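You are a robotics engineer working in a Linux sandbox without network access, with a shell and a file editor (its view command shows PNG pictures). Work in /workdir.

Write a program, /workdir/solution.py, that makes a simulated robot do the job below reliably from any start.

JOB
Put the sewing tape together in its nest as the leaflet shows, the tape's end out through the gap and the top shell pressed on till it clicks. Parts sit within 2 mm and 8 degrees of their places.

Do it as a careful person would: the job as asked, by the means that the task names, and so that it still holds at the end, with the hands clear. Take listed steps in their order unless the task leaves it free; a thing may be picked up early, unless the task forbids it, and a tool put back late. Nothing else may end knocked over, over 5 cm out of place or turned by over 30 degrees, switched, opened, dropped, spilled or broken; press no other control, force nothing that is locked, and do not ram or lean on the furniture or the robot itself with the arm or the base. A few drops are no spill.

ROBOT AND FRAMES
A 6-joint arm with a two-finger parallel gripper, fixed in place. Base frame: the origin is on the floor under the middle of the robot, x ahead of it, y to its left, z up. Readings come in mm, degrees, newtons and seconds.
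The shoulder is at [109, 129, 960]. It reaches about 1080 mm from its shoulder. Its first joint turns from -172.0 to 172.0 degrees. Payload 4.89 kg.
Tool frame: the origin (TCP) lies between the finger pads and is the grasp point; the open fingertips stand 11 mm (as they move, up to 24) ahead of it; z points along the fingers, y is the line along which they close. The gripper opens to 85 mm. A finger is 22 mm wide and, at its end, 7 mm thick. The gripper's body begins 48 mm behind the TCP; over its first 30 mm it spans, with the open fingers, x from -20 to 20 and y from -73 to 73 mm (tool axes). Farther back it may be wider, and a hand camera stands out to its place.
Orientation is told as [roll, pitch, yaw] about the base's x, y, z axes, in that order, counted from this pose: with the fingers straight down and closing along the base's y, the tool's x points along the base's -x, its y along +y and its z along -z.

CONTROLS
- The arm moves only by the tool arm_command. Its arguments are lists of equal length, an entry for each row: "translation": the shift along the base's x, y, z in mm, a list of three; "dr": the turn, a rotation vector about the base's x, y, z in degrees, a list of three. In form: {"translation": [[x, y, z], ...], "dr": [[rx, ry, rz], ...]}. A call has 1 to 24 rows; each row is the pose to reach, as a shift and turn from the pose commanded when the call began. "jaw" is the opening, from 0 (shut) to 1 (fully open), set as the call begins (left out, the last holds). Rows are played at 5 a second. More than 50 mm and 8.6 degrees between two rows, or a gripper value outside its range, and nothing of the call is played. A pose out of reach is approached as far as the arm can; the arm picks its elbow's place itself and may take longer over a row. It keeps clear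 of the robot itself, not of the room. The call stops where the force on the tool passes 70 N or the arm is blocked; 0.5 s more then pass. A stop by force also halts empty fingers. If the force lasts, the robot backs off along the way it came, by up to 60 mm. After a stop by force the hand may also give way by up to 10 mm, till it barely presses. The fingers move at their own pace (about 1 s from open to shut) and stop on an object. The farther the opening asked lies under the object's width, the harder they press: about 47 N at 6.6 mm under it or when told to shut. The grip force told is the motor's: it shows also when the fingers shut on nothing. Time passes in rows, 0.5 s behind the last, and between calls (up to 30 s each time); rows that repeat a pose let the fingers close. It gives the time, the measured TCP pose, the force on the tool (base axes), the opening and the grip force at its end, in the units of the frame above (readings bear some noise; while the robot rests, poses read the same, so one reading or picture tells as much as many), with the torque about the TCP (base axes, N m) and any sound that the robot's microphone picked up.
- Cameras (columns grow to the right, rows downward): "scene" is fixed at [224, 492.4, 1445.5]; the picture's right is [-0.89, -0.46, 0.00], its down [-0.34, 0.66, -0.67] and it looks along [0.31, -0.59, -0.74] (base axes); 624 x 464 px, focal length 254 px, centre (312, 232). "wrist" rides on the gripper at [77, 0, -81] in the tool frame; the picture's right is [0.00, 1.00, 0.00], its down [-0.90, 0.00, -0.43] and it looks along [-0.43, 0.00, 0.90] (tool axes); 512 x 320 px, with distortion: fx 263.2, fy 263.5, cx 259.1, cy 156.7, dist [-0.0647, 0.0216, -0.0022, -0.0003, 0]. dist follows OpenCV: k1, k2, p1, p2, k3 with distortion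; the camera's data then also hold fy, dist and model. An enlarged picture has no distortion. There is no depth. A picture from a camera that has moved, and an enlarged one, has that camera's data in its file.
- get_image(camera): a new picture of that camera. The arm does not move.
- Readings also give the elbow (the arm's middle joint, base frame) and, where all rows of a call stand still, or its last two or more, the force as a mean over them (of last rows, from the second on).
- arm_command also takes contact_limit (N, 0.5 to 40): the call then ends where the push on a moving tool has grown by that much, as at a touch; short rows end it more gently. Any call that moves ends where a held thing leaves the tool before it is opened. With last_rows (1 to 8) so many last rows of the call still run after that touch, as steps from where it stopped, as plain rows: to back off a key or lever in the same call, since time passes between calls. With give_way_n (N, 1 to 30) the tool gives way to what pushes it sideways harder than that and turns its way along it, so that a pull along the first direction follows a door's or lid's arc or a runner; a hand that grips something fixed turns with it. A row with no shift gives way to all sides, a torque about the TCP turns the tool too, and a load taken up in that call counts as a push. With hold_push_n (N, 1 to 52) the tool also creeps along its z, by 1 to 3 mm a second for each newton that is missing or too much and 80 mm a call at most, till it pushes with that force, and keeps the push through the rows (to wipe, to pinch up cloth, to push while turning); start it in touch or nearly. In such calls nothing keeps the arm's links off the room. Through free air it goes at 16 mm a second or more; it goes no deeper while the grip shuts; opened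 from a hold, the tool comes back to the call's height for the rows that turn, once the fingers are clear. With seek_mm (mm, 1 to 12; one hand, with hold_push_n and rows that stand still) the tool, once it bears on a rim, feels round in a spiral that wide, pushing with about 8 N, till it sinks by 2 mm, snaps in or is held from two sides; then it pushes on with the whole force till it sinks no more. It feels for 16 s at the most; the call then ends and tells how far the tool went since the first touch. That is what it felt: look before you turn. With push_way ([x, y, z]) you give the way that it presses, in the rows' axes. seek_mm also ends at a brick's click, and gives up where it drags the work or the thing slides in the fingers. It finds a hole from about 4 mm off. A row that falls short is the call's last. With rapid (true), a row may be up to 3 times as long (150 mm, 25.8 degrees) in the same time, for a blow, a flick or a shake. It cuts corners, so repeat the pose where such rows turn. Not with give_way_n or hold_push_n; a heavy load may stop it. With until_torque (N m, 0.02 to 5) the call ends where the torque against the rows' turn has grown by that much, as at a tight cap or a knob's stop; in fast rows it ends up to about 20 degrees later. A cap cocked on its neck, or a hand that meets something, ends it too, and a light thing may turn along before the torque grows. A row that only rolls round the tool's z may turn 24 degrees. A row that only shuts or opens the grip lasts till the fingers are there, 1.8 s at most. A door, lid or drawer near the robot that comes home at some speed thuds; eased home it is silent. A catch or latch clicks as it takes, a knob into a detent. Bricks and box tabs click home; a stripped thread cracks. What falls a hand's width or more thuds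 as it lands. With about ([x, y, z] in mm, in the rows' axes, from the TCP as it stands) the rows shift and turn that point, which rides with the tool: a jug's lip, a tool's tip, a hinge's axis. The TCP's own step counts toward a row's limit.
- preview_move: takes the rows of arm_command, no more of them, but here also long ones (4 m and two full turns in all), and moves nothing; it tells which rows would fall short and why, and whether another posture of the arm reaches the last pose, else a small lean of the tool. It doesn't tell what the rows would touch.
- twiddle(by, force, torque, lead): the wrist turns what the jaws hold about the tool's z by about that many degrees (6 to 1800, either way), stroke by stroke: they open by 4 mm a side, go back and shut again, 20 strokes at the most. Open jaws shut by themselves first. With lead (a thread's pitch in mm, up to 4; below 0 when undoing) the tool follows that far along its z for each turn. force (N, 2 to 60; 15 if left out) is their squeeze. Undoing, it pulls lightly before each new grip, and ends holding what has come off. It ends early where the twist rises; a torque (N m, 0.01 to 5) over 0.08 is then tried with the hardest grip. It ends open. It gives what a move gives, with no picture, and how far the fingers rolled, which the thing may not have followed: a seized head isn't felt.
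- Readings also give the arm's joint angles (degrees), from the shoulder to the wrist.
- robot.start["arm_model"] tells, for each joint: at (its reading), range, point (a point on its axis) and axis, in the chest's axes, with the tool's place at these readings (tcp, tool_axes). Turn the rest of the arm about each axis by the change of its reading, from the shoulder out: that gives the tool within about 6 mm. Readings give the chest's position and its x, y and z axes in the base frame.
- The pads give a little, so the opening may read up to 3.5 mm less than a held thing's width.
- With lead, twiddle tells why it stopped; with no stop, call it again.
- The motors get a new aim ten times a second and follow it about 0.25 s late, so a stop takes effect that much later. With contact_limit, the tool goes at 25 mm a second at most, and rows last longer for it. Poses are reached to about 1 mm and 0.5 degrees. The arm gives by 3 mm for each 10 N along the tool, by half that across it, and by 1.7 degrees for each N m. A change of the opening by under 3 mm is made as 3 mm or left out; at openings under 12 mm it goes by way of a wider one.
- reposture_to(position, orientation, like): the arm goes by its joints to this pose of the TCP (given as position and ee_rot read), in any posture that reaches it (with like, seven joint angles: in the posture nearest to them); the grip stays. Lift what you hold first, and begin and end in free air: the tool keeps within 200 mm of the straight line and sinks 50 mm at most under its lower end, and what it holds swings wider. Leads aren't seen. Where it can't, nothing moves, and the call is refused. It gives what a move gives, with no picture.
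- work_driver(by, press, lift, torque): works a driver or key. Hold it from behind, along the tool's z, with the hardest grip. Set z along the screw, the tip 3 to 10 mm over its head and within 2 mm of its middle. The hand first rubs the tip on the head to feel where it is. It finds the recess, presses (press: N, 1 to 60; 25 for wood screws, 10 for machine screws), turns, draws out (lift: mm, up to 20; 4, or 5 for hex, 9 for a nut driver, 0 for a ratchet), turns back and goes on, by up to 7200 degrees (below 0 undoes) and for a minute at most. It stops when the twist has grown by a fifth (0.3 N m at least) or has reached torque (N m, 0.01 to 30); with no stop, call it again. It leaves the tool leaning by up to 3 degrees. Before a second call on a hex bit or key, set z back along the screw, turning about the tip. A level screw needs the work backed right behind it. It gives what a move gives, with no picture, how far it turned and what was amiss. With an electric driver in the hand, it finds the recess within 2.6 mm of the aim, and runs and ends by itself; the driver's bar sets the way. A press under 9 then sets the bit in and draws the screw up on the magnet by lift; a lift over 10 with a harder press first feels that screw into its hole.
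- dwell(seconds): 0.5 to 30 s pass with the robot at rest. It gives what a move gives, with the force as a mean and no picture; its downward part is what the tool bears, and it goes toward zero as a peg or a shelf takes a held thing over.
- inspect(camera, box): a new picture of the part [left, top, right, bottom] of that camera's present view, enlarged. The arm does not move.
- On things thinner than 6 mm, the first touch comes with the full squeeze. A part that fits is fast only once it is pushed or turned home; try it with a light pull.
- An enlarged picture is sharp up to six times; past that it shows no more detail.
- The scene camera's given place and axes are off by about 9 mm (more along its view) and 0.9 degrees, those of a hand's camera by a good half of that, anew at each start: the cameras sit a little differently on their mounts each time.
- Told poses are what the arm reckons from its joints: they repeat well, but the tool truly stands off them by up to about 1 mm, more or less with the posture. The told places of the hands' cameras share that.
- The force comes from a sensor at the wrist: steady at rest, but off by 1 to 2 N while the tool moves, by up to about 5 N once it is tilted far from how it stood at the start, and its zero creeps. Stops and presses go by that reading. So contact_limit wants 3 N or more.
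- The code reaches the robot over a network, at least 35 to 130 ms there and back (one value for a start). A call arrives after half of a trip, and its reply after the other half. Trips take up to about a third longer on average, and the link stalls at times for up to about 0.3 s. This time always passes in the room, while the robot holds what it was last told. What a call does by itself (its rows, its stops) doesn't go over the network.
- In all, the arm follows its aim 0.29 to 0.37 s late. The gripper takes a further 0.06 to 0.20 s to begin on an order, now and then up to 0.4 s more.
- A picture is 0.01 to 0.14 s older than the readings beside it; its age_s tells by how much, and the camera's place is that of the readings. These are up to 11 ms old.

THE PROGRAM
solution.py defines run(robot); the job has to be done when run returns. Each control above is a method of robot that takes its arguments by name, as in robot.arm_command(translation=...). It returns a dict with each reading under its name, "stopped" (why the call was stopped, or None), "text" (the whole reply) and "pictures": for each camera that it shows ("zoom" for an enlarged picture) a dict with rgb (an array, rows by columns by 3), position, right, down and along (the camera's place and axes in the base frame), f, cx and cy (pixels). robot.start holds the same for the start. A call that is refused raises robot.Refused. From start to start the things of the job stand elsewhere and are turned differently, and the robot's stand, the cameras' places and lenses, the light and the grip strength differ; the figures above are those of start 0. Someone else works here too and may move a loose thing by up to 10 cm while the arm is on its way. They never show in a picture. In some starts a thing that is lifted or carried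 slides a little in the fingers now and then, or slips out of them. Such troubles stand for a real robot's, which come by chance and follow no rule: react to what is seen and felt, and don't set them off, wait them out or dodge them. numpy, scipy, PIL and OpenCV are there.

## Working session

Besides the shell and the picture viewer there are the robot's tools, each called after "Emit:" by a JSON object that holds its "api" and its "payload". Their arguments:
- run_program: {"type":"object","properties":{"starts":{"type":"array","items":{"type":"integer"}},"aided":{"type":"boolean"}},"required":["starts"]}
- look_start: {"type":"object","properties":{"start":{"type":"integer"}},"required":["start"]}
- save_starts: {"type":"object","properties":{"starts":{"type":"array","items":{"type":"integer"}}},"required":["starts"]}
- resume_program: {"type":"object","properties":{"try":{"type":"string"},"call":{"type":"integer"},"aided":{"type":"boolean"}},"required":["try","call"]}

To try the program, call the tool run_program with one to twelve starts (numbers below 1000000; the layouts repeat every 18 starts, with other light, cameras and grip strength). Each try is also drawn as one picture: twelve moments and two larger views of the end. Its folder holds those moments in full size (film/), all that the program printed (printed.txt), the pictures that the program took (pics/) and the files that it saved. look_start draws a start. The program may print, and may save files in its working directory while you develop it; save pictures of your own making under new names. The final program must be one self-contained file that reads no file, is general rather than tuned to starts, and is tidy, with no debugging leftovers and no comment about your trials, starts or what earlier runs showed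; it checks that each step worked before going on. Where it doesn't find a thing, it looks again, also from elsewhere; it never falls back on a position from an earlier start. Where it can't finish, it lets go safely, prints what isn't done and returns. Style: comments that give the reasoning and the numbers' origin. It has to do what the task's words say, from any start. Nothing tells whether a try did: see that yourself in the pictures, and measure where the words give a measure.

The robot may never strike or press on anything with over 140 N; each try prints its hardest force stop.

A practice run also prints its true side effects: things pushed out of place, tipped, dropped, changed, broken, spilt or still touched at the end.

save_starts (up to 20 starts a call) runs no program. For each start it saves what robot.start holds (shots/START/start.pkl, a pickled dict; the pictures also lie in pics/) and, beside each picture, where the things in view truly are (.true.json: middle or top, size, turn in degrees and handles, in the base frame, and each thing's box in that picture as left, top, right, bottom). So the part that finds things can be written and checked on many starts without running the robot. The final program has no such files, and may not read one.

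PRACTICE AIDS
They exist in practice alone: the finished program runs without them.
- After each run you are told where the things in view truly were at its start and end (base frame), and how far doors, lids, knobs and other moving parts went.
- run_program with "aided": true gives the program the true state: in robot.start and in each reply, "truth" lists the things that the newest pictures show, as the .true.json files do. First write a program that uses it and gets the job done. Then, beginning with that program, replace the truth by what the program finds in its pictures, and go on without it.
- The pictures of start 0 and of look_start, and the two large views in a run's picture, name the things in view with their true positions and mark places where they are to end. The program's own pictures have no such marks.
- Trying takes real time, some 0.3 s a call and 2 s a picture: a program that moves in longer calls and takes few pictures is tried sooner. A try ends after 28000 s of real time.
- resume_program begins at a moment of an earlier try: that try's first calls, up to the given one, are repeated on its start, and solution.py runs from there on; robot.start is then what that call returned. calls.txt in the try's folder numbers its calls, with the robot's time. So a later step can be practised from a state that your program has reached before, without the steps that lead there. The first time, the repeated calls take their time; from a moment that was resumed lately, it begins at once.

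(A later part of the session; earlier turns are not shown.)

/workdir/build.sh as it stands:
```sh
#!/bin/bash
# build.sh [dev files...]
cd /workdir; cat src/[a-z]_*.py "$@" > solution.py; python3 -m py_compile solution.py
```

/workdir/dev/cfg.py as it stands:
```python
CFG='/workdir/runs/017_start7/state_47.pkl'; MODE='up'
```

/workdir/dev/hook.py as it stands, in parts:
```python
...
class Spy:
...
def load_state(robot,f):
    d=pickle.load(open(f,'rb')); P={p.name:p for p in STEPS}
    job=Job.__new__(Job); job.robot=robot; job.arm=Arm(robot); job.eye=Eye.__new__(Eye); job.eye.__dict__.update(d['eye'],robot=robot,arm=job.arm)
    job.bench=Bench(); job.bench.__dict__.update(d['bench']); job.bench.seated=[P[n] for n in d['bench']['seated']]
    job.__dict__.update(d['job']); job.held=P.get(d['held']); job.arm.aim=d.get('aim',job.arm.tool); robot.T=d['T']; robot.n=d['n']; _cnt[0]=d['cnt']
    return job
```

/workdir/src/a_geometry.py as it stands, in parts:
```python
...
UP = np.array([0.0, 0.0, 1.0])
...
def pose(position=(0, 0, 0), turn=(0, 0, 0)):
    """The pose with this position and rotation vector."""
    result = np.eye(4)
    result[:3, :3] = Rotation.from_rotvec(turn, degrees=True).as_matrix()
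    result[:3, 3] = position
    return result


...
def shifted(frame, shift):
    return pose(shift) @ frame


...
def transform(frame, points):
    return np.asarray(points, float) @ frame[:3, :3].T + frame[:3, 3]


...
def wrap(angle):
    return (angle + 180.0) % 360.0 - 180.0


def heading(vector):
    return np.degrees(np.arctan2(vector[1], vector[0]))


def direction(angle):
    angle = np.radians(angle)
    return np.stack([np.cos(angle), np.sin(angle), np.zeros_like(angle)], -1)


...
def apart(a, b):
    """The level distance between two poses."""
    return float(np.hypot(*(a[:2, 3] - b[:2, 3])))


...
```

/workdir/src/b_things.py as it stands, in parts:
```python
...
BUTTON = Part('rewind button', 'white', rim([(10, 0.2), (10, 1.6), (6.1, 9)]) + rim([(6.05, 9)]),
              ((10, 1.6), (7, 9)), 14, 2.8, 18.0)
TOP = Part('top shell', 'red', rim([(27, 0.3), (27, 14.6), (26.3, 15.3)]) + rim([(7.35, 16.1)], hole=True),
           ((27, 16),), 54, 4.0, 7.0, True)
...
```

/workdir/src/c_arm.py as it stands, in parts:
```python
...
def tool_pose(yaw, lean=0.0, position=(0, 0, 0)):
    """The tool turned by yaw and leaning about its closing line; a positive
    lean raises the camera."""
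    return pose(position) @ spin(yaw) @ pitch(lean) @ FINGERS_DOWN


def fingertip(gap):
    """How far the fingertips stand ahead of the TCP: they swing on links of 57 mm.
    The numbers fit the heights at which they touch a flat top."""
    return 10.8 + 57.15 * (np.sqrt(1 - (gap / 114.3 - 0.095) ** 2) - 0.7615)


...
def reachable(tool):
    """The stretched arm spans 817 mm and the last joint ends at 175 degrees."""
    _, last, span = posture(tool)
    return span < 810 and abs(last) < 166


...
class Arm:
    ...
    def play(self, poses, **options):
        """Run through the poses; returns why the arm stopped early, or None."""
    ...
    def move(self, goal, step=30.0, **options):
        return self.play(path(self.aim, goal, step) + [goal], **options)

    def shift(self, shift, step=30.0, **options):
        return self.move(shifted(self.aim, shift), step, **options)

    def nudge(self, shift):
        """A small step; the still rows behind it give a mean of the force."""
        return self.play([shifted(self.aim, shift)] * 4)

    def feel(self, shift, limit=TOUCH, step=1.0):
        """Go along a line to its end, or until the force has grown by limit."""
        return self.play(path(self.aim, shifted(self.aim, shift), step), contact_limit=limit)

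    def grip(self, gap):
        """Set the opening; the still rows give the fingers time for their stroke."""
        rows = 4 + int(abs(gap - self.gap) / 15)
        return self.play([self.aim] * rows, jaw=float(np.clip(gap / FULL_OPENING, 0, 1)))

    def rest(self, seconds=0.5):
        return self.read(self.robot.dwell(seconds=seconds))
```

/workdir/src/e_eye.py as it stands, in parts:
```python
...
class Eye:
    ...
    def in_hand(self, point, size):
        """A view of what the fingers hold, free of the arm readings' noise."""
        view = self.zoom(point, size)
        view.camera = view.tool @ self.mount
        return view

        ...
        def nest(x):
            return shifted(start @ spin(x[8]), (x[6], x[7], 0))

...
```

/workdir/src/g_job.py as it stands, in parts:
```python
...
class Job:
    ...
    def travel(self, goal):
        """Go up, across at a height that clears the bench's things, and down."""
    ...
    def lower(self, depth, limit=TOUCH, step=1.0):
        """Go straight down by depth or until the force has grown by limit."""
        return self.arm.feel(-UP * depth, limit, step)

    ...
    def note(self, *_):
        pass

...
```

```bash
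cd /workdir && cat > dev/probe7.py <<'E'
def run(robot):
    robot=Spy(robot)
    job=load_state(robot,CFG); arm=job.arm; b=job.bench
    F=b.parts[BUTTON.name]; T=b.parts[TOP.name]; h=heading(F[:3,3]-T[:3,3])
    def tr(tag):
        v=job.eye.in_hand(arm.tool[:3,3]-UP*28,80); job.note(tag,BUTTON,F,0,v); t=robot.T['top tape shell']; print(tag,arm.force,arm.gap,arm.squeeze,t['centre'],t['tilt'],t['foot_top_z'])
    if MODE=='press':
        arm.grip(0); c=F[:3,3].copy(); c[2]=752+fingertip(0)
        job.travel(tool_pose(90,0,c+UP*8)); job.lower(12)
        for k in range(22):
            arm.nudge(-UP*1.2); print(arm.tool[:3,3]-c,arm.force)
            if k%5==4: tr('p')
            if arm.force[2]>40: break
        arm.shift(UP*40,5); tr('end')
        return
    arm.grip(22)
    c=F[:3,3]+(0.3,0,0); c[2]=747.0+fingertip(14)
    yaw=h if reachable(tool_pose(h,0,c)) else h+180
    job.travel(tool_pose(yaw,0,c+UP*12)); job.lower(12); arm.grip(8); print(arm.gap,arm.squeeze,arm.force)
    tr('grip')
    arm.feel(UP*3,8)
    # plate edge on the -y side
    goal=tool_pose(yaw+wrap(90-h),0,(b.nest[0,3]+15,b.nest[1,3]-51-16,arm.aim[2,3])); print(reachable(goal))
    arm.move(goal,6); tr('at')
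    arm.feel((0,20,0),4)
    for k in range(20):
        arm.nudge((0,1.5,0)); print(arm.tool[:3,3]-goal[:3,3],arm.force,arm.gap,arm.squeeze)
        if k%5==4: tr('pull')
        if abs(arm.force[1])>40: break
    arm.feel(UP*15,10); tr('end')
E
echo "CFG='/workdir/runs/017_start13/state_46.pkl'; MODE='pull'" > dev/cfg.py; ./build.sh dev/hook.py dev/cfg.py dev/probe7.py
```

```text
(no output)
```

Emit:
{"api": "resume_program", "payload": {"try": "017_start13", "call": 46, "aided": true}}

```text
start 13: the program ran to its end; ended at 138 s after 43 calls; force stops 0; side effects: none; picture: runs/020_start13/film.png
truly, at the start (base frame, mm): lower tape shell middle [687.0, 371.0, 740.0], turned 32.0 degrees; spring drum middle [813.0, 102.0, 734.0], turned 86.0 degrees; tape spool middle [458.0, 270.0, 737.0], turned -2.0 degrees; button spring middle [613.0, 255.0, 745.0], turned 147.0 degrees; rewind button middle [740.0, 158.0, 747.0], turned -96.0 degrees; top tape shell middle [755.0, 170.0, 738.0], turned -56.0 degrees; small parts board middle [835.0, 326.0, 741.0], turned -36.0 degrees
truly, at the end (base frame, mm): lower tape shell middle [687.0, 371.0, 740.0], turned 32.0 degrees; spring drum middle [813.0, 102.0, 734.0], turned 86.0 degrees; tape spool middle [458.0, 270.0, 737.0], turned -2.0 degrees; brake ring middle [872.0, 334.0, 751.0], turned -36.0 degrees; button spring middle [625.0, 300.0, 745.0], turned 151.0 degrees; rewind button middle [678.0, 215.0, 747.0], turned 134.0 degrees; top tape shell middle [677.0, 193.0, 738.0], turned 175.0 degrees; small parts board middle [835.0, 326.0, 741.0], turned -36.0 degrees; sewing tape leaflet middle [668.0, 549.0, 863.0], turned -7.0 degrees; press ram middle [1077.0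, 327.0, 797.0], turned 0.0 degrees; tooling rack middle [1105.0, 265.0, 752.0], turned 0.0 degrees; return spring middle [1105.0, 205.0, 755.0], turned 0.0 degrees
14.0 29.2 [-0.4  0.2  0.8]
[52] #6 grip rewind button foot [740. 158. 742.] yaw 174.0 slant 0.0 share 0.00 ('| true', [740.0, 158.0, 748.0], [742.0, 754.0], -97.0, 5)
grip [-0.2 -0.5  0.4] 14.0 29.4 [756.0, 170.0, 739.0] 2 [730.0, 747.0]
True
[57] #7 at rewind button foot [740. 158. 742.] yaw 174.0 slant 0.0 share 0.00 ('| true', [675.0, 203.0, 750.0], [744.0, 756.0], 135.0, 5)
at [ 0.5 -0.8 -0.8] 14.0 28.9 [674.0, 182.0, 741.0] 2 [732.0, 749.0]
[ 0.3  11.25  0.2 ] [ 0.7 -3.3 -0.4] 14.0 29.3
[-0.3  12.15  0.3 ] [ 0.1 -5.  -0.2] 14.0 30.0
[-0.2  13.05  0.4 ] [-1.  -7.1  0.4] 14.0 29.3
[-0.1  13.55  0.5 ] [ -1.5 -10.5   0.7] 14.0 29.3
[-0.   13.95  0.4 ] [  0.2 -12.4   1.9] 14.0 29.4
[65] #8 pull rewind button foot [740. 158. 742.] yaw 174.0 slant 0.0 share 0.00 ('| true', [675.0, 216.0, 751.0], [744.0, 757.0], 135.0, 8)
pull [ -0.2 -12.    2. ] 14.0 29.2 [675.0, 193.0, 745.0] 10 [733.0, 758.0]
[-0.2  14.65  0.5 ] [ -2.2 -15.6   2.8] 14.0 29.7
[-0.   15.15  0.7 ] [ -2.7 -16.9   2.8] 14.0 29.5
[-0.1  22.65  2.3 ] [ 0.7 -0.6  0.6] 6.5 0.4
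[ 0.4  23.55  2.  ] [ 0.3 -0.6 -0.4] 6.5 0.1
[ 0.2  25.75  2.3 ] [ 0.  -0.6  0.1] 6.5 0.1
[72] #9 pull rewind button foot [740. 158. 742.] yaw 174.0 slant 0.0 share 0.00 ('| true', [678.0, 215.0, 747.0], [742.0, 753.0], 134.0, 3)
pull [ 0.2 -0.8  0. ] 6.5 0.0 [677.0, 193.0, 738.0] 0 [730.0, 746.0]
[ 0.5  26.75  2.1 ] [-0.1 -0.7 -0.4] 6.5 0.0
[ 0.2  29.05  2.2 ] [-0.3 -0.8 -0.6] 6.5 0.0
[ 0.5  30.15  2.1 ] [ 0.1 -0.7 -0.7] 6.5 0.0
[-0.1  31.35  2.1 ] [ 0.5 -0.2 -0.9] 6.5 0.1
[ 0.5  33.25  2.3 ] [ 0.3 -0.1 -0.6] 6.5 0.1
[79] #10 pull rewind button foot [740. 158. 742.] yaw 174.0 slant 0.0 share 0.00 ('| true', [678.0, 215.0, 747.0], [742.0, 753.0], 134.0, 3)
pull [ 0.2 -0.3 -0.3] 6.5 0.0 [677.0, 193.0, 738.0] 0 [730.0, 746.0]
[ 0.1  34.45  2.4 ] [ 0.6 -0.6 -0.5] 6.5 0.0
[ 0.6  36.05  1.4 ] [-0.2 -0.8 -0.6] 6.5 0.0
[ 0.1  37.45  1.5 ] [-0.4 -0.8 -0.6] 6.5 0.1
[-0.4  39.35  1.6 ] [-0.3 -0.8 -0.4] 6.5 0.2
[-0.2  40.35  1.7 ] [ 0.  -0.7 -0.1] 6.5 0.1
[86] #11 pull rewind button foot [740. 158. 742.] yaw 174.0 slant 0.0 share 0.00 ('| true', [678.0, 215.0, 747.0], [742.0, 753.0], 134.0, 3)
pull [ 0.  -0.3 -0.1] 6.5 0.1 [677.0, 193.0, 738.0] 0 [730.0, 746.0]
[89] #12 end rewind button foot [740. 158. 742.] yaw 174.0 slant 0.0 share 0.00 ('| true', [678.0, 215.0, 747.0], [742.0, 753.0], 134.0, 3)
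end [ 0.1 -0.6 -0.7] 6.5 0.2 [677.0, 193.0, 738.0] 0 [730.0, 746.0]
```

```bash
cd /workdir; cut -c1-190 runs/020_start13/printed.txt | sed "s/foot .*true',/T/"; echo "CFG='/workdir/runs/017_start13/state_46.pkl'; MODE='press'" > dev/cfg.py; ./build.sh dev/hook.py dev/cfg.py dev/probe7.py
```

```text
14.0 29.2 [-0.4  0.2  0.8]
[52] #6 grip rewind button T [740.0, 158.0, 748.0], [742.0, 754.0], -97.0, 5)
grip [-0.2 -0.5  0.4] 14.0 29.4 [756.0, 170.0, 739.0] 2 [730.0, 747.0]
True
[57] #7 at rewind button T [675.0, 203.0, 750.0], [744.0, 756.0], 135.0, 5)
at [ 0.5 -0.8 -0.8] 14.0 28.9 [674.0, 182.0, 741.0] 2 [732.0, 749.0]
[ 0.3  11.25  0.2 ] [ 0.7 -3.3 -0.4] 14.0 29.3
[-0.3  12.15  0.3 ] [ 0.1 -5.  -0.2] 14.0 30.0
[-0.2  13.05  0.4 ] [-1.  -7.1  0.4] 14.0 29.3
[-0.1  13.55  0.5 ] [ -1.5 -10.5   0.7] 14.0 29.3
[-0.   13.95  0.4 ] [  0.2 -12.4   1.9] 14.0 29.4
[65] #8 pull rewind button T [675.0, 216.0, 751.0], [744.0, 757.0], 135.0, 8)
pull [ -0.2 -12.    2. ] 14.0 29.2 [675.0, 193.0, 745.0] 10 [733.0, 758.0]
[-0.2  14.65  0.5 ] [ -2.2 -15.6   2.8] 14.0 29.7
[-0.   15.15  0.7 ] [ -2.7 -16.9   2.8] 14.0 29.5
[-0.1  22.65  2.3 ] [ 0.7 -0.6  0.6] 6.5 0.4
[ 0.4  23.55  2.  ] [ 0.3 -0.6 -0.4] 6.5 0.1
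[ 0.2  25.75  2.3 ] [ 0.  -0.6  0.1] 6.5 0.1
[72] #9 pull rewind button T [678.0, 215.0, 747.0], [742.0, 753.0], 134.0, 3)
pull [ 0.2 -0.8  0. ] 6.5 0.0 [677.0, 193.0, 738.0] 0 [730.0, 746.0]
[ 0.5  26.75  2.1 ] [-0.1 -0.7 -0.4] 6.5 0.0
[ 0.2  29.05  2.2 ] [-0.3 -0.8 -0.6] 6.5 0.0
[ 0.5  30.15  2.1 ] [ 0.1 -0.7 -0.7] 6.5 0.0
[-0.1  31.35  2.1 ] [ 0.5 -0.2 -0.9] 6.5 0.1
[ 0.5  33.25  2.3 ] [ 0.3 -0.1 -0.6] 6.5 0.1
[79] #10 pull rewind button T [678.0, 215.0, 747.0], [742.0, 753.0], 134.0, 3)
pull [ 0.2 -0.3 -0.3] 6.5 0.0 [677.0, 193.0, 738.0] 0 [730.0, 746.0]
[ 0.1  34.45  2.4 ] [ 0.6 -0.6 -0.5] 6.5 0.0
[ 0.6  36.05  1.4 ] [-0.2 -0.8 -0.6] 6.5 0.0
[ 0.1  37.45  1.5 ] [-0.4 -0.8 -0.6] 6.5 0.1
[-0.4  39.35  1.6 ] [-0.3 -0.8 -0.4] 6.5 0.2
[-0.2  40.35  1.7 ] [ 0.  -0.7 -0.1] 6.5 0.1
[86] #11 pull rewind button T [678.0, 215.0, 747.0], [742.0, 753.0], 134.0, 3)
pull [ 0.  -0.3 -0.1] 6.5 0.1 [677.0, 193.0, 738.0] 0 [730.0, 746.0]
[89] #12 end rewind button T [678.0, 215.0, 747.0], [742.0, 753.0], 134.0, 3)
end [ 0.1 -0.6 -0.7] 6.5 0.2 [677.0, 193.0, 738.0] 0 [730.0, 746.0]
```

Emit:
{"api": "resume_program", "payload": {"try": "017_start13", "call": 46, "aided": true}}

```text
start 13: the program ran to its end; ended at 117 s after 29 calls; force stops 0; side effects: none; picture: runs/021_start13/film.png
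truly, at the start (base frame, mm): lower tape shell middle [687.0, 371.0, 740.0], turned 32.0 degrees; spring drum middle [813.0, 102.0, 734.0], turned 86.0 degrees; tape spool middle [458.0, 270.0, 737.0], turned -2.0 degrees; button spring middle [613.0, 255.0, 745.0], turned 147.0 degrees; rewind button middle [740.0, 158.0, 747.0], turned -96.0 degrees; top tape shell middle [755.0, 170.0, 738.0], turned -56.0 degrees; small parts board middle [835.0, 326.0, 741.0], turned -36.0 degrees
truly, at the end (base frame, mm): lower tape shell middle [687.0, 371.0, 740.0], turned 32.0 degrees; spring drum middle [813.0, 102.0, 734.0], turned 86.0 degrees; tape spool middle [458.0, 270.0, 737.0], turned -2.0 degrees; rewind button middle [739.0, 157.0, 747.0], turned -98.0 degrees; top tape shell middle [756.0, 171.0, 738.0], turned -56.0 degrees; small parts board middle [835.0, 326.0, 741.0], turned -36.0 degrees; return spring middle [1105.0, 205.0, 755.0], turned 0.0 degrees; tooling rack middle [1105.0, 265.0, 752.0], turned 0.0 degrees; sewing tape leaflet middle [668.0, 549.0, 863.0], turned -7.0 degrees; stop screw middle [1133.0, 265.0, 759.0], turned 0.0 degrees; clamp knob middle [1133.0, 327.0, 763.0], turned 0.0 degrees
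[0.5  0.5  0.03] [ 0.  -0.6  2.7]
[ 0.4   0.4  -0.07] [-0.9 -0.6  4.9]
[ 0.3   0.4  -0.07] [-2.5 -0.7  8.9]
[ 0.2   0.2  -0.17] [-2.6 -1.2 11.2]
[ 0.5   0.   -0.27] [-2.7 -1.1 13.5]
[57] #6 p rewind button foot [740. 158. 742.] yaw 174.0 slant 0.0 share 0.00 ('| true', [740.0, 157.0, 748.0], [741.0, 754.0], -97.0, 6)
p [-3.  -0.9 13.5] 0.0 38.0 [756.0, 170.0, 738.0] 0 [730.0, 746.0]
[ 0.7  -0.1  -0.37] [-3.9 -0.9 15.4]
[ 0.8  -0.2  -0.37] [-4.5 -1.  17.9]
[ 0.7  -0.2  -0.47] [-2.5 -1.8 19.2]
[ 0.6  -0.3  -0.47] [-3.4 -1.7 21.3]
[ 0.6  -0.3  -0.57] [-4.1 -1.9 25.4]
[64] #7 p rewind button foot [740. 158. 742.] yaw 174.0 slant 0.0 share 0.00 ('| true', [740.0, 157.0, 747.0], [741.0, 754.0], -96.0, 6)
p [-4.6 -1.6 25.5] 0.0 38.9 [756.0, 170.0, 738.0] 0 [730.0, 746.0]
[ 0.5  -0.4  -0.57] [-5.5 -1.7 27.9]
[ 0.5  -0.5  -0.57] [-5.8 -1.9 29.8]
[ 0.4  -0.5  -0.67] [-7.3 -1.7 32.8]
[ 0.5  -0.4  -0.47] [-10.9  -3.2  35.4]
[ 0.5  -0.5  -0.57] [-10.3  -0.9  36. ]
[71] #8 p rewind button foot [740. 158. 742.] yaw 174.0 slant 0.0 share 0.00 ('| true', [739.0, 157.0, 748.0], [742.0, 754.0], -98.0, 6)
p [-10.9  -1.4  37.4] 0.0 38.7 [756.0, 170.0, 738.0] 0 [730.0, 746.0]
[ 0.5  -0.6  -0.57] [-12.4  -3.2  42.5]
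[75] #9 end rewind button foot [740. 158. 742.] yaw 174.0 slant 0.0 share 0.00 ('| true', [739.0, 157.0, 747.0], [742.0, 753.0], -98.0, 3)
end [ 0.6 -0.7 -0.3] 0.0 39.3 [756.0, 171.0, 738.0] 0 [730.0, 746.0]
```

```bash
cd /workdir && cat > dev/probe7.py <<'E'
def run(robot):
    robot=Spy(robot)
    job=load_state(robot,CFG); arm=job.arm; b=job.bench
    F=b.parts[BUTTON.name]; T=b.parts[TOP.name]; h=heading(F[:3,3]-T[:3,3]); r=apart(F,T)
    def tr(tag):
        v=job.eye.in_hand(arm.tool[:3,3]-UP*28,80); job.note(tag,BUTTON,F,0,v); t=robot.T['top tape shell']; print(tag,arm.force,arm.gap,arm.squeeze,t['centre'],t['tilt'],t['foot_top_z'])
    arm.grip(22)
    c=F[:3,3]+(0.3,0,0); c[2]=746.0+fingertip(14)
    yaw=h+90 if reachable(tool_pose(h+90,0,c)) else h-90
    job.travel(tool_pose(yaw,0,c+UP*12)); job.lower(14); print(arm.tool[:3,3]-c); arm.nudge(UP*.5); arm.grip(9); print(arm.gap,arm.squeeze,arm.force)
    tr('grip'); z=arm.aim[2,3]
    arm.feel(UP*25,8); tr('up')
    goal=tool_pose(yaw+wrap(90-h),0,(b.nest[0,3],b.nest[1,3]-51-27+r-5,z+25)); print(reachable(goal))
    arm.move(goal,10); job.lower(24); tr('at')
    arm.feel((0,12,0),4)
    for k in range(30):
        s=arm.nudge((0,1.5,0)); print(arm.tool[:3,3]-goal[:3,3],arm.force,arm.gap,arm.squeeze,s)
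        if k%5==4: tr('pull')
        if abs(arm.force[1])>50 or arm.tool[1,3]>b.nest[1,3]-51+12: break
    arm.feel(UP*15,10); tr('end')
E
echo "CFG='/workdir/runs/017_start13/state_46.pkl'" > dev/cfg.py; ./build.sh dev/hook.py dev/cfg.py dev/probe7.py
```

```text
(no output)
```

Emit:
{"api": "resume_program", "payload": {"try": "017_start13", "call": 46, "aided": true}}

```text
start 13: the program ran to its end; ended at 149 s after 45 calls; force stops 0; side effects: none; picture: runs/022_start13/film.png
truly, at the start (base frame, mm): lower tape shell middle [687.0, 371.0, 740.0], turned 32.0 degrees; spring drum middle [813.0, 102.0, 734.0], turned 86.0 degrees; tape spool middle [458.0, 270.0, 737.0], turned -2.0 degrees; button spring middle [613.0, 255.0, 745.0], turned 147.0 degrees; rewind button middle [740.0, 158.0, 747.0], turned -96.0 degrees; top tape shell middle [755.0, 170.0, 738.0], turned -56.0 degrees; small parts board middle [835.0, 326.0, 741.0], turned -36.0 degrees
truly, at the end (base frame, mm): lower tape shell middle [687.0, 371.0, 740.0], turned 32.0 degrees; spring drum middle [813.0, 102.0, 734.0], turned 86.0 degrees; tape spool middle [458.0, 270.0, 737.0], turned -2.0 degrees; button spring middle [625.0, 300.0, 745.0], turned 151.0 degrees; rewind button middle [660.0, 214.0, 747.0], turned 149.0 degrees; top tape shell middle [662.0, 193.0, 738.0], turned -175.0 degrees; small parts board middle [835.0, 326.0, 741.0], turned -36.0 degrees; sewing tape leaflet middle [668.0, 549.0, 863.0], turned -7.0 degrees; press ram middle [1077.0, 327.0, 797.0], turned 0.0 degrees; return spring middle [1105.0, 205.0, 755.0], turned 0.0 degrees; tooling rack middle [1105.0, 265.0, 752.0], turned 0.0 degrees
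 slant 0.0 share 0.00 ('| true', [740.0, 158.0, 747.0], [742.0, 752.0], -97.0, 2)
grip [-0.5 -0.5  2.6] 14.0 31.9 [757.0, 170.0, 738.0] 0 [730.0, 746.0]
[57] #7 up rewind button foot [740. 158. 742.] yaw 174.0 slant 0.0 share 0.00 ('| true', [741.0, 158.0, 771.0], [766.0, 776.0], -97.0, 2)
up [ 0.  -0.4 -1.5] 14.0 31.8 [757.0, 171.0, 762.0] 0 [754.0, 770.0]
False
[63] #8 at rewind button foot [740. 158. 742.] yaw 174.0 slant 0.0 share 0.00 ('| true', [661.0, 205.0, 747.0], [742.0, 753.0], 134.0, 4)
at [0.1 0.8 0.4] 14.0 31.5 [658.0, 184.0, 738.0] 1 [730.0, 746.0]
[ -0.2    0.94 -23.63] [ 0.  -0.1 -0.2] 14.0 31.9 None
[  0.4    2.64 -23.53] [-0.4  0.6  3.9] 14.0 31.9 None
[ -0.4    3.84 -23.63] [-1.4  0.4  5.2] 14.0 31.7 None
[ -0.4    4.84 -23.73] [-1.4  0.3  5.5] 14.0 31.9 None
[ -0.     6.64 -23.43] [-1.5 -1.1  4. ] 14.0 31.8 None
[71] #9 pull rewind button foot [740. 158. 742.] yaw 174.0 slant 0.0 share 0.00 ('| true', [660.0, 212.0, 748.0], [742.0, 753.0], 134.0, 4)
pull [-0.8 -0.9  3.3] 14.0 31.5 [656.0, 192.0, 738.0] 1 [730.0, 747.0]
[  0.4    7.64 -23.43] [-0.7 -1.1  6. ] 14.0 31.4 None
[  0.8    8.14 -23.13] [-0.4 -5.5  8.2] 14.0 31.5 None
[  0.8    8.84 -22.03] [ 1.1 -7.   7.4] 14.0 30.6 None
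[  0.9    8.94 -22.23] [ 0.6 -9.2  7.2] 14.0 32.7 None
[  1.2    9.54 -22.03] [  0.3 -14.2   8.3] 14.0 33.0 None
[78] #10 pull rewind button foot [740. 158. 742.] yaw 174.0 slant 0.0 share 0.00 ('| true', [660.0, 215.0, 748.0], [742.0, 754.0], 145.0, 5)
pull [  1.6 -12.8   7.4] 13.2 30.6 [661.0, 193.0, 742.0] 9 [730.0, 754.0]
[  1.3    9.94 -21.63] [ -0.2 -13.7   7.3] 13.2 29.5 None
[  0.9   10.34 -21.63] [ -0.1 -18.5   9.7] 13.2 29.6 None
[  1.6   11.14 -18.83] [ -1.7 -20.3  16.5] 11.1 17.7 None
[  1.2   19.74 -17.43] [-1.  -0.2  3.1] 10.0 0.6 stopped in row 4: the held thing left the tool; the commanded pose is now the measured one
[  1.1   21.34 -17.33] [-1.4 -0.2  3. ] 10.0 0.0 None
[85] #11 pull rewind button foot [740. 158. 742.] yaw 174.0 slant 0.0 share 0.00 ('| true', [660.0, 214.0, 748.0], [743.0, 754.0], 148.0, 4)
pull [-1.4 -0.3  3.3] 10.0 0.0 [662.0, 192.0, 744.0] 13 [730.0, 758.0]
[  1.    22.34 -17.23] [-1.  -0.7  3. ] 10.0 0.2 None
[  1.9   24.24 -17.83] [-0.2 -0.9  2.9] 10.0 0.3 None
[  1.1   25.74 -17.23] [-0.1 -0.3 -0.4] 10.0 0.1 None
[91] #12 end rewind button foot [740. 158. 742.] yaw 174.0 slant 0.0 share 0.00 ('| true', [660.0, 214.0, 747.0], [742.0, 753.0], 149.0, 3)
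end [-0.1  0.  -0.3] 10.0 0.0 [662.0, 193.0, 738.0] 0 [730.0, 746.0]
```

```bash
cd /workdir && cat > dev/probe8.py <<'E'
def run(robot):
    robot=Spy(robot)
    job=load_state(robot,CFG); arm=job.arm; b=job.bench
    F=b.parts[BUTTON.name]; T=b.parts[TOP.name]; h=heading(F[:3,3]-T[:3,3]); r=apart(F,T)
    def tr(tag):
        v=job.eye.in_hand(arm.tool[:3,3]-UP*28,80); job.note(tag,BUTTON,F,0,v); t=robot.T['top tape shell']; u=robot.T['rewind button']; print(tag,arm.force,arm.gap,arm.squeeze,t['centre'],t['tilt'],t['foot_top_z'],'r',np.hypot(*(np.array(t['centre'])-u['centre'])[:2]))
    arm.grip(66)
    c=T[:3,3]+direction(h)*1.2+(.5,0,0); c[2]=735.0+fingertip(56)
    yaw=h+90 if reachable(tool_pose(h+90,0,c)) else h-90
    job.travel(tool_pose(yaw,0,c+UP*22)); job.lower(22); print(arm.tool[:3,3]-c)
    for g in (56,53,50,47,40,0):
        arm.grip(g); print(g,arm.gap,arm.squeeze,arm.force)
    tr('sq'); arm.rest(5); print(arm.gap); arm.grip(66); tr('open'); arm.shift(UP*30)
    # tilted squeeze on the cap
    s=1 if (tool_pose(yaw)[:3,1]@direction(h))>0 else -1
    R=pose(turn=np.cross(direction(h),UP)*9)@tool_pose(yaw)
    def at(gap,out):
        tipB=T[:3,3]+direction(h)*out+(.5,0,0); tipB[2]=746.3
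        return shifted(R,tipB-transform(R,(0,s*gap/2,fingertip(gap))))
    arm.grip(60); arm.move(shifted(at(60,30),UP*10)); job.lower(10); print(arm.tool[:3,3]-at(60,30)[:3,3])
    for g in (53,50,47,44,41,38,35,32,29):
        goal=at(max(g,arm.gap-3),max(g,arm.gap-3)-27)
        arm.play([goal]*5,jaw=g/85); print(g,arm.gap,arm.squeeze,arm.force,arm.tool[:3,3]-goal[:3,3])
        if g in(47,38,29): tr('tilt')
    arm.grip(60); arm.shift(UP*30); tr('end')
E
./build.sh dev/hook.py dev/cfg.py dev/probe8.py
```

```text
(no output)
```

Emit:
{"api": "resume_program", "payload": {"try": "017_start13", "call": 46, "aided": true}}

```text
start 13: the program ran to its end; ended at 179 s after 38 calls; force stops 0; side effects: none; picture: runs/023_start13/film.png
truly, at the start (base frame, mm): lower tape shell middle [687.0, 371.0, 740.0], turned 32.0 degrees; spring drum middle [813.0, 102.0, 734.0], turned 86.0 degrees; tape spool middle [458.0, 270.0, 737.0], turned -2.0 degrees; button spring middle [613.0, 255.0, 745.0], turned 147.0 degrees; rewind button middle [740.0, 158.0, 747.0], turned -96.0 degrees; top tape shell middle [755.0, 170.0, 738.0], turned -56.0 degrees; small parts board middle [835.0, 326.0, 741.0], turned -36.0 degrees
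truly, at the end (base frame, mm): lower tape shell middle [687.0, 371.0, 740.0], turned 32.0 degrees; spring drum middle [813.0, 102.0, 734.0], turned 86.0 degrees; tape spool middle [458.0, 270.0, 737.0], turned -2.0 degrees; rewind button middle [738.0, 157.0, 747.0], turned -94.0 degrees; top tape shell middle [756.0, 169.0, 738.0], turned -57.0 degrees; small parts board middle [835.0, 326.0, 741.0], turned -36.0 degrees; return spring middle [1105.0, 205.0, 755.0], turned 0.0 degrees; press ram middle [1077.0, 327.0, 797.0], turned 0.0 degrees; tooling rack middle [1105.0, 265.0, 752.0], turned 0.0 degrees; sewing tape leaflet middle [668.0, 549.0, 863.0], turned -7.0 degrees; stop screw middle [1133.0, 265.0, 759.0], turned 0.0 degrees; clamp knob middle [1133.0, 327.0, 763.0], turned 0.0 degrees
[0.54 0.05 0.42]
56 56.7 0.1 [ 0.1 -0.3 -0.2]
53 56.7 12.3 [0.8 0.  0.1]
50 56.7 29.5 [ 0.  -0.3  2.8]
47 56.7 47.6 [ 0.3 -0.6  0. ]
40 56.7 47.9 [ 0.3 -0.5 -0.2]
0 56.7 47.8 [ 0.5 -0.3  0.2]
[57] #6 sq rewind button foot [740. 158. 742.] yaw 174.0 slant 0.0 share 0.00 ('| true', [740.0, 158.0, 748.0], [742.0, 753.0], -98.0, 3)
sq [ 0.1 -0.1 -0.1] 56.7 47.7 [756.0, 170.0, 738.0] 0 [730.0, 746.0] r 20.0
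56.7
[61] #7 open rewind button foot [740. 158. 742.] yaw 174.0 slant 0.0 share 0.00 ('| true', [740.0, 158.0, 747.0], [742.0, 753.0], -98.0, 3)
open [ 0.3 -0.1 -0.2] 65.6 0.0 [756.0, 170.0, 738.0] 0 [730.0, 746.0] r 20.0
[-0.12 -0.01  0.15]
53 55.1 6.1 [-0.3 -0.1 -0.7] [-0.11  0.61  0.37]
50 55.6 19.7 [-0.7 -0.5  0.1] [ 0.09 -0.5  -0.05]
47 55.9 48.3 [-0.9 -0.5 -0.1] [ 0.3  -0.34 -0.02]
[70] #8 tilt rewind button foot [740. 158. 742.] yaw 174.0 slant 0.0 share 0.00 ('| true', [740.0, 158.0, 750.0], [744.0, 755.0], -96.0, 3)
tilt [-0.8 -0.7 -0.4] 55.9 48.3 [757.0, 170.0, 740.0] 0 [732.0, 748.0] r 20.808652046684813
44 56.4 48.6 [-0.4 -0.7 -0.3] [ 0.43 -0.24  0.07]
41 56.4 48.7 [-0.7 -0.7 -0.7] [-0.06  0.03  0.1 ]
38 56.4 49.1 [-0.6 -0.6 -0.7] [-0.06  0.03  0.1 ]
[75] #9 tilt rewind button foot [740. 158. 742.] yaw 174.0 slant 0.0 share 0.00 ('| true', [739.0, 158.0, 750.0], [744.0, 755.0], -93.0, 3)
tilt [-0.2 -1.  -0.4] 56.4 48.6 [757.0, 170.0, 740.0] 0 [732.0, 748.0] r 21.633307652783937
35 56.4 48.7 [-0.4 -0.3 -0.4] [0.04 0.13 0.  ]
32 56.4 48.5 [ 0.  -0.1 -0.5] [0.04 0.13 0.  ]
29 56.4 48.5 [-0.3 -0.4 -0.5] [0.04 0.13 0.  ]
[80] #10 tilt rewind button foot [740. 158. 742.] yaw 174.0 slant 0.0 share 0.00 ('| true', [739.0, 158.0, 750.0], [744.0, 755.0], -93.0, 4)
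tilt [-0.4 -0.4 -0.4] 56.4 49.1 [757.0, 170.0, 740.0] 1 [731.0, 748.0] r 21.633307652783937
[84] #11 end rewind button foot [740. 158. 742.] yaw 174.0 slant 0.0 share 0.00 ('| true', [738.0, 157.0, 747.0], [742.0, 753.0], -94.0, 3)
end [ 0.5 -0.4 -1.6] 59.9 0.1 [756.0, 169.0, 738.0] 0 [730.0, 746.0] r 21.633307652783937
```

```bash
cd /workdir && ls && wc -l src/*.py dev/*.py && cat build.sh && cat src/a_geometry.py src/b_things.py
```

```text
__pycache__
build.sh
dev
pics
runs
shots
solution.py
src
start0
  101 src/a_geometry.py
   99 src/b_things.py
  147 src/c_arm.py
  183 src/d_vision.py
  102 src/e_eye.py
   41 src/f_bench.py
  288 src/g_job.py
    1 dev/cfg.py
   33 dev/common.py
   38 dev/dims.py
   73 dev/fit0.py
   46 dev/hook.py
   17 dev/load.py
   13 dev/mont.py
   15 dev/ortho.py
   11 dev/probe1.py
   14 dev/probe2.py
   11 dev/probe3.py
   21 dev/probe4.py
    7 dev/probe5.py
   17 dev/probe6.py
   20 dev/probe7.py
   25 dev/probe8.py
   28 dev/run_aided.py
   23 dev/setup.py
 1374 total
#!/bin/bash
# build.sh [dev files...]
cd /workdir; cat src/[a-z]_*.py "$@" > solution.py; python3 -m py_compile solution.py
"""Put the sewing tape together in its nest, in the order of the leaflet.

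The hand camera is first calibrated on the nest. Each part is then found in a
survey of the bench, measured from two close views by fitting its outline,
gripped where the fingers have room, measured again in the hand, lowered under
force control and checked in its seat. Units: mm, degrees, newtons.
"""
from dataclasses import dataclass, field

import cv2
import numpy as np
from scipy.ndimage import map_coordinates
from scipy.optimize import least_squares
from scipy.spatial.transform import Rotation

UP = np.array([0.0, 0.0, 1.0])


class Trouble(Exception):
    """A step did not work; it may be tried again."""


class GiveUp(Exception):
    """The job cannot be finished."""


# ---------------------------------------------------------------- geometry
# A pose is a 4 x 4 matrix. A part's frame has its origin in the middle of its
# foot, z along its axis and, if it is keyed, x toward the tape's gap.

def pose(position=(0, 0, 0), turn=(0, 0, 0)):
    """The pose with this position and rotation vector."""
    result = np.eye(4)
    result[:3, :3] = Rotation.from_rotvec(turn, degrees=True).as_matrix()
    result[:3, 3] = position
    return result


def spin(angle):
    return pose(turn=(0, 0, angle))


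def pitch(angle):
    return pose(turn=(0, angle, 0))


def shifted(frame, shift):
    return pose(shift) @ frame


def inverse(frame):
    return np.linalg.inv(frame)


def transform(frame, points):
    return np.asarray(points, float) @ frame[:3, :3].T + frame[:3, 3]


def rotation_vector(matrix):
    return Rotation.from_matrix(matrix[:3, :3]).as_rotvec(degrees=True)


def wrap(angle):
    return (angle + 180.0) % 360.0 - 180.0


def heading(vector):
    return np.degrees(np.arctan2(vector[1], vector[0]))


def direction(angle):
    angle = np.radians(angle)
    return np.stack([np.cos(angle), np.sin(angle), np.zeros_like(angle)], -1)


def slant(frame):
    """The angle between a part's axis and the vertical."""
    return np.degrees(np.arccos(np.clip(frame[2, 2], -1, 1)))


def apart(a, b):
    """The level distance between two poses."""
    return float(np.hypot(*(a[:2, 3] - b[:2, 3])))


def grid(xs, ys, z=0.0):
    x, y = np.meshgrid(xs, ys)
    return np.stack([x, y, np.full(x.shape, float(z))], -1)


def disc(radius, z, hole=0.0, step=2.0):
    """Points that fill a level disc or ring, its rims included."""
    rings = [direction(np.linspace(0, 360, int(2 * np.pi * r / step) + 1, endpoint=False)) * r
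             for r in np.linspace(hole, radius, int((radius - hole) / step) + 2)]
    return np.vstack(rings) + UP * z


def slab(length, width, z, step=2.5):
    """Points that fill a level rectangle, its rim included."""
    xs, ys = (np.linspace(-s / 2, s / 2, int(s / step) + 2) for s in (length, width))
    return grid(xs, ys, z).reshape(-1, 3)


# ---------------------------------------------------------------- the things
# All sizes were measured in calibrated, enlarged pictures of the things.

@dataclass
class Outline:
    """Samples of a thing's edges. Each sample has a normal and three candidate
    points; the one that stands out farthest in a picture is the visible edge."""
    points: np.ndarray
    normals: np.ndarray

    def __add__(self, other):
        return Outline(np.vstack([self.points, other.points]),
                       np.vstack([self.normals, other.normals]))


def rim(profile, hole=False, angles=np.arange(0, 360, 5.0)):
    """The outline of a round wall, given as up to three (radius, height) corners."""
    out = direction(np.asarray(angles, float))
    profile = (list(profile) * 3)[:3]
    points = np.stack([out * r + UP * z for r, z in profile], 1)
    return Outline(points, -out if hole else out)


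def nest_outline():
    """The nest's four arcs: radii 27.3 to 34, 3.9 high, chamfered inside."""
    outline = Outline(np.zeros((0, 3, 3)), np.zeros((0, 3)))
    for first, last in NEST_ARCS:
        angles = np.arange(first + 4, last - 3.9, 2.0)
        outline += rim([(34, 0), (34, 3.9)], angles=angles)
        outline += rim([(27.3, 0), (27.3, 2.6), (28.6, 3.9)], hole=True, angles=angles)
        for angle, side in ((first, -90), (last, 90)):
            for radius in (30, 31, 32, 33):
                end = rim([(radius, 0), (radius, 3.9)], angles=[angle])
                outline += Outline(end.points, direction(np.array([angle + side], float)))
    return outline


# The nest's frame lies on its plate, x toward the wide gap for the tape. The
# eyelet goes into the narrow gap on the other side.
NEST_ARCS = ((30, 58), (-58, -30), (122, 170), (-170, -122))
NEST_OUTLINE = nest_outline()
NEST_PLATE = (102.0, 110.0, 12.0)
NEST_BOLTS = np.array([(x, y, 0.0) for x in (-40, 40) for y in (-44, 44)])
NEST_SURFACE = np.vstack(
    [slab(*NEST_PLATE[:2], 0)]
    + [disc(6.5, 1.2) + bolt for bolt in NEST_BOLTS]
    + [disc(5.2, 6.0) + bolt for bolt in NEST_BOLTS]
    + [direction(np.arange(a, b + 1, 2.0)) * r + UP * 3.9
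       for a, b in NEST_ARCS for r in (27.5, 29.5, 32, 34)])


@dataclass
class Part:
    name: str
    colour: str             # the picture channel in which its outline shows
    outline: Outline
    tiers: tuple            # (radius, height, bore) of the tubes that it is made of
    width: float            # across the wall that the fingers take
    tips: float             # the fingertips' height above its foot when it is gripped
    seat: float             # its foot's height above the nest's plate when it is in place
    keyed: bool = False     # whether its turn about its axis matters
    extra: np.ndarray = field(default_factory=lambda: np.zeros((0, 3)))

    @property
    def radius(self):
        return max(tier[0] for tier in self.tiers)

    @property
    def height(self):
        return max(tier[1] for tier in self.tiers)

    def surface(self):
        return np.vstack([disc(*tier) for tier in self.tiers] + [self.extra])

    def hull(self, margin=0.0):
        return np.vstack([disc(r + margin, z, r) for r, top, *_ in self.tiers for z in (0, top + margin)]
                         + [self.extra])


LOWER = Part('lower shell', 'red', rim([(26.8, 0.3), (27, 7), (24.6, 9)]),
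             ((27, 7, 24.9), (24.9, 9, 23.3), (23.3, 2), (2.9, 21)), 54, 1.5, 0.0, True,
             slab(8, 7.6, 6) + (-31, 0, 0))
DRUM = Part('spring drum', 'dark', rim([(9.95, 0.6), (9.95, 7.1), (9.2, 8)]),
            ((10, 8),), 20, 3.2, 2.0)
SPOOL = Part('spool', 'white', rim([(22.55, 0.3), (22.55, 10.7)]) + rim([(3.3, 14)], hole=True),
             ((22.5, 10.7), (12, 14)), 45, 7.8, 2.0, True,
             slab(16, 4, 10) + (30.5, 0, 0))
RING = Part('brake ring', 'green',
            rim([(17.7, 0), (17.7, 4)]) + rim([(12.4, 0.8), (12.4, 3.2), (13.1, 4)], hole=True),
            ((17.7, 4),), 35.4, 0.9, 12.7)
SPRING = Part('button spring', 'wire', rim([(4.3, 0.4), (4.3, 6.3)]),
              ((4.3, 6.7),), 8.6, 1.9, 16.0)
BUTTON = Part('rewind button', 'white', rim([(10, 0.2), (10, 1.6), (6.1, 9)]) + rim([(6.05, 9)]),
              ((10, 1.6), (7, 9)), 14, 2.8, 18.0)
TOP = Part('top shell', 'red', rim([(27, 0.3), (27, 14.6), (26.3, 15.3)]) + rim([(7.35, 16.1)], hole=True),
           ((27, 16),), 54, 4.0, 7.0, True)
STEPS = (LOWER, DRUM, SPOOL, RING, SPRING, BUTTON, TOP)
```

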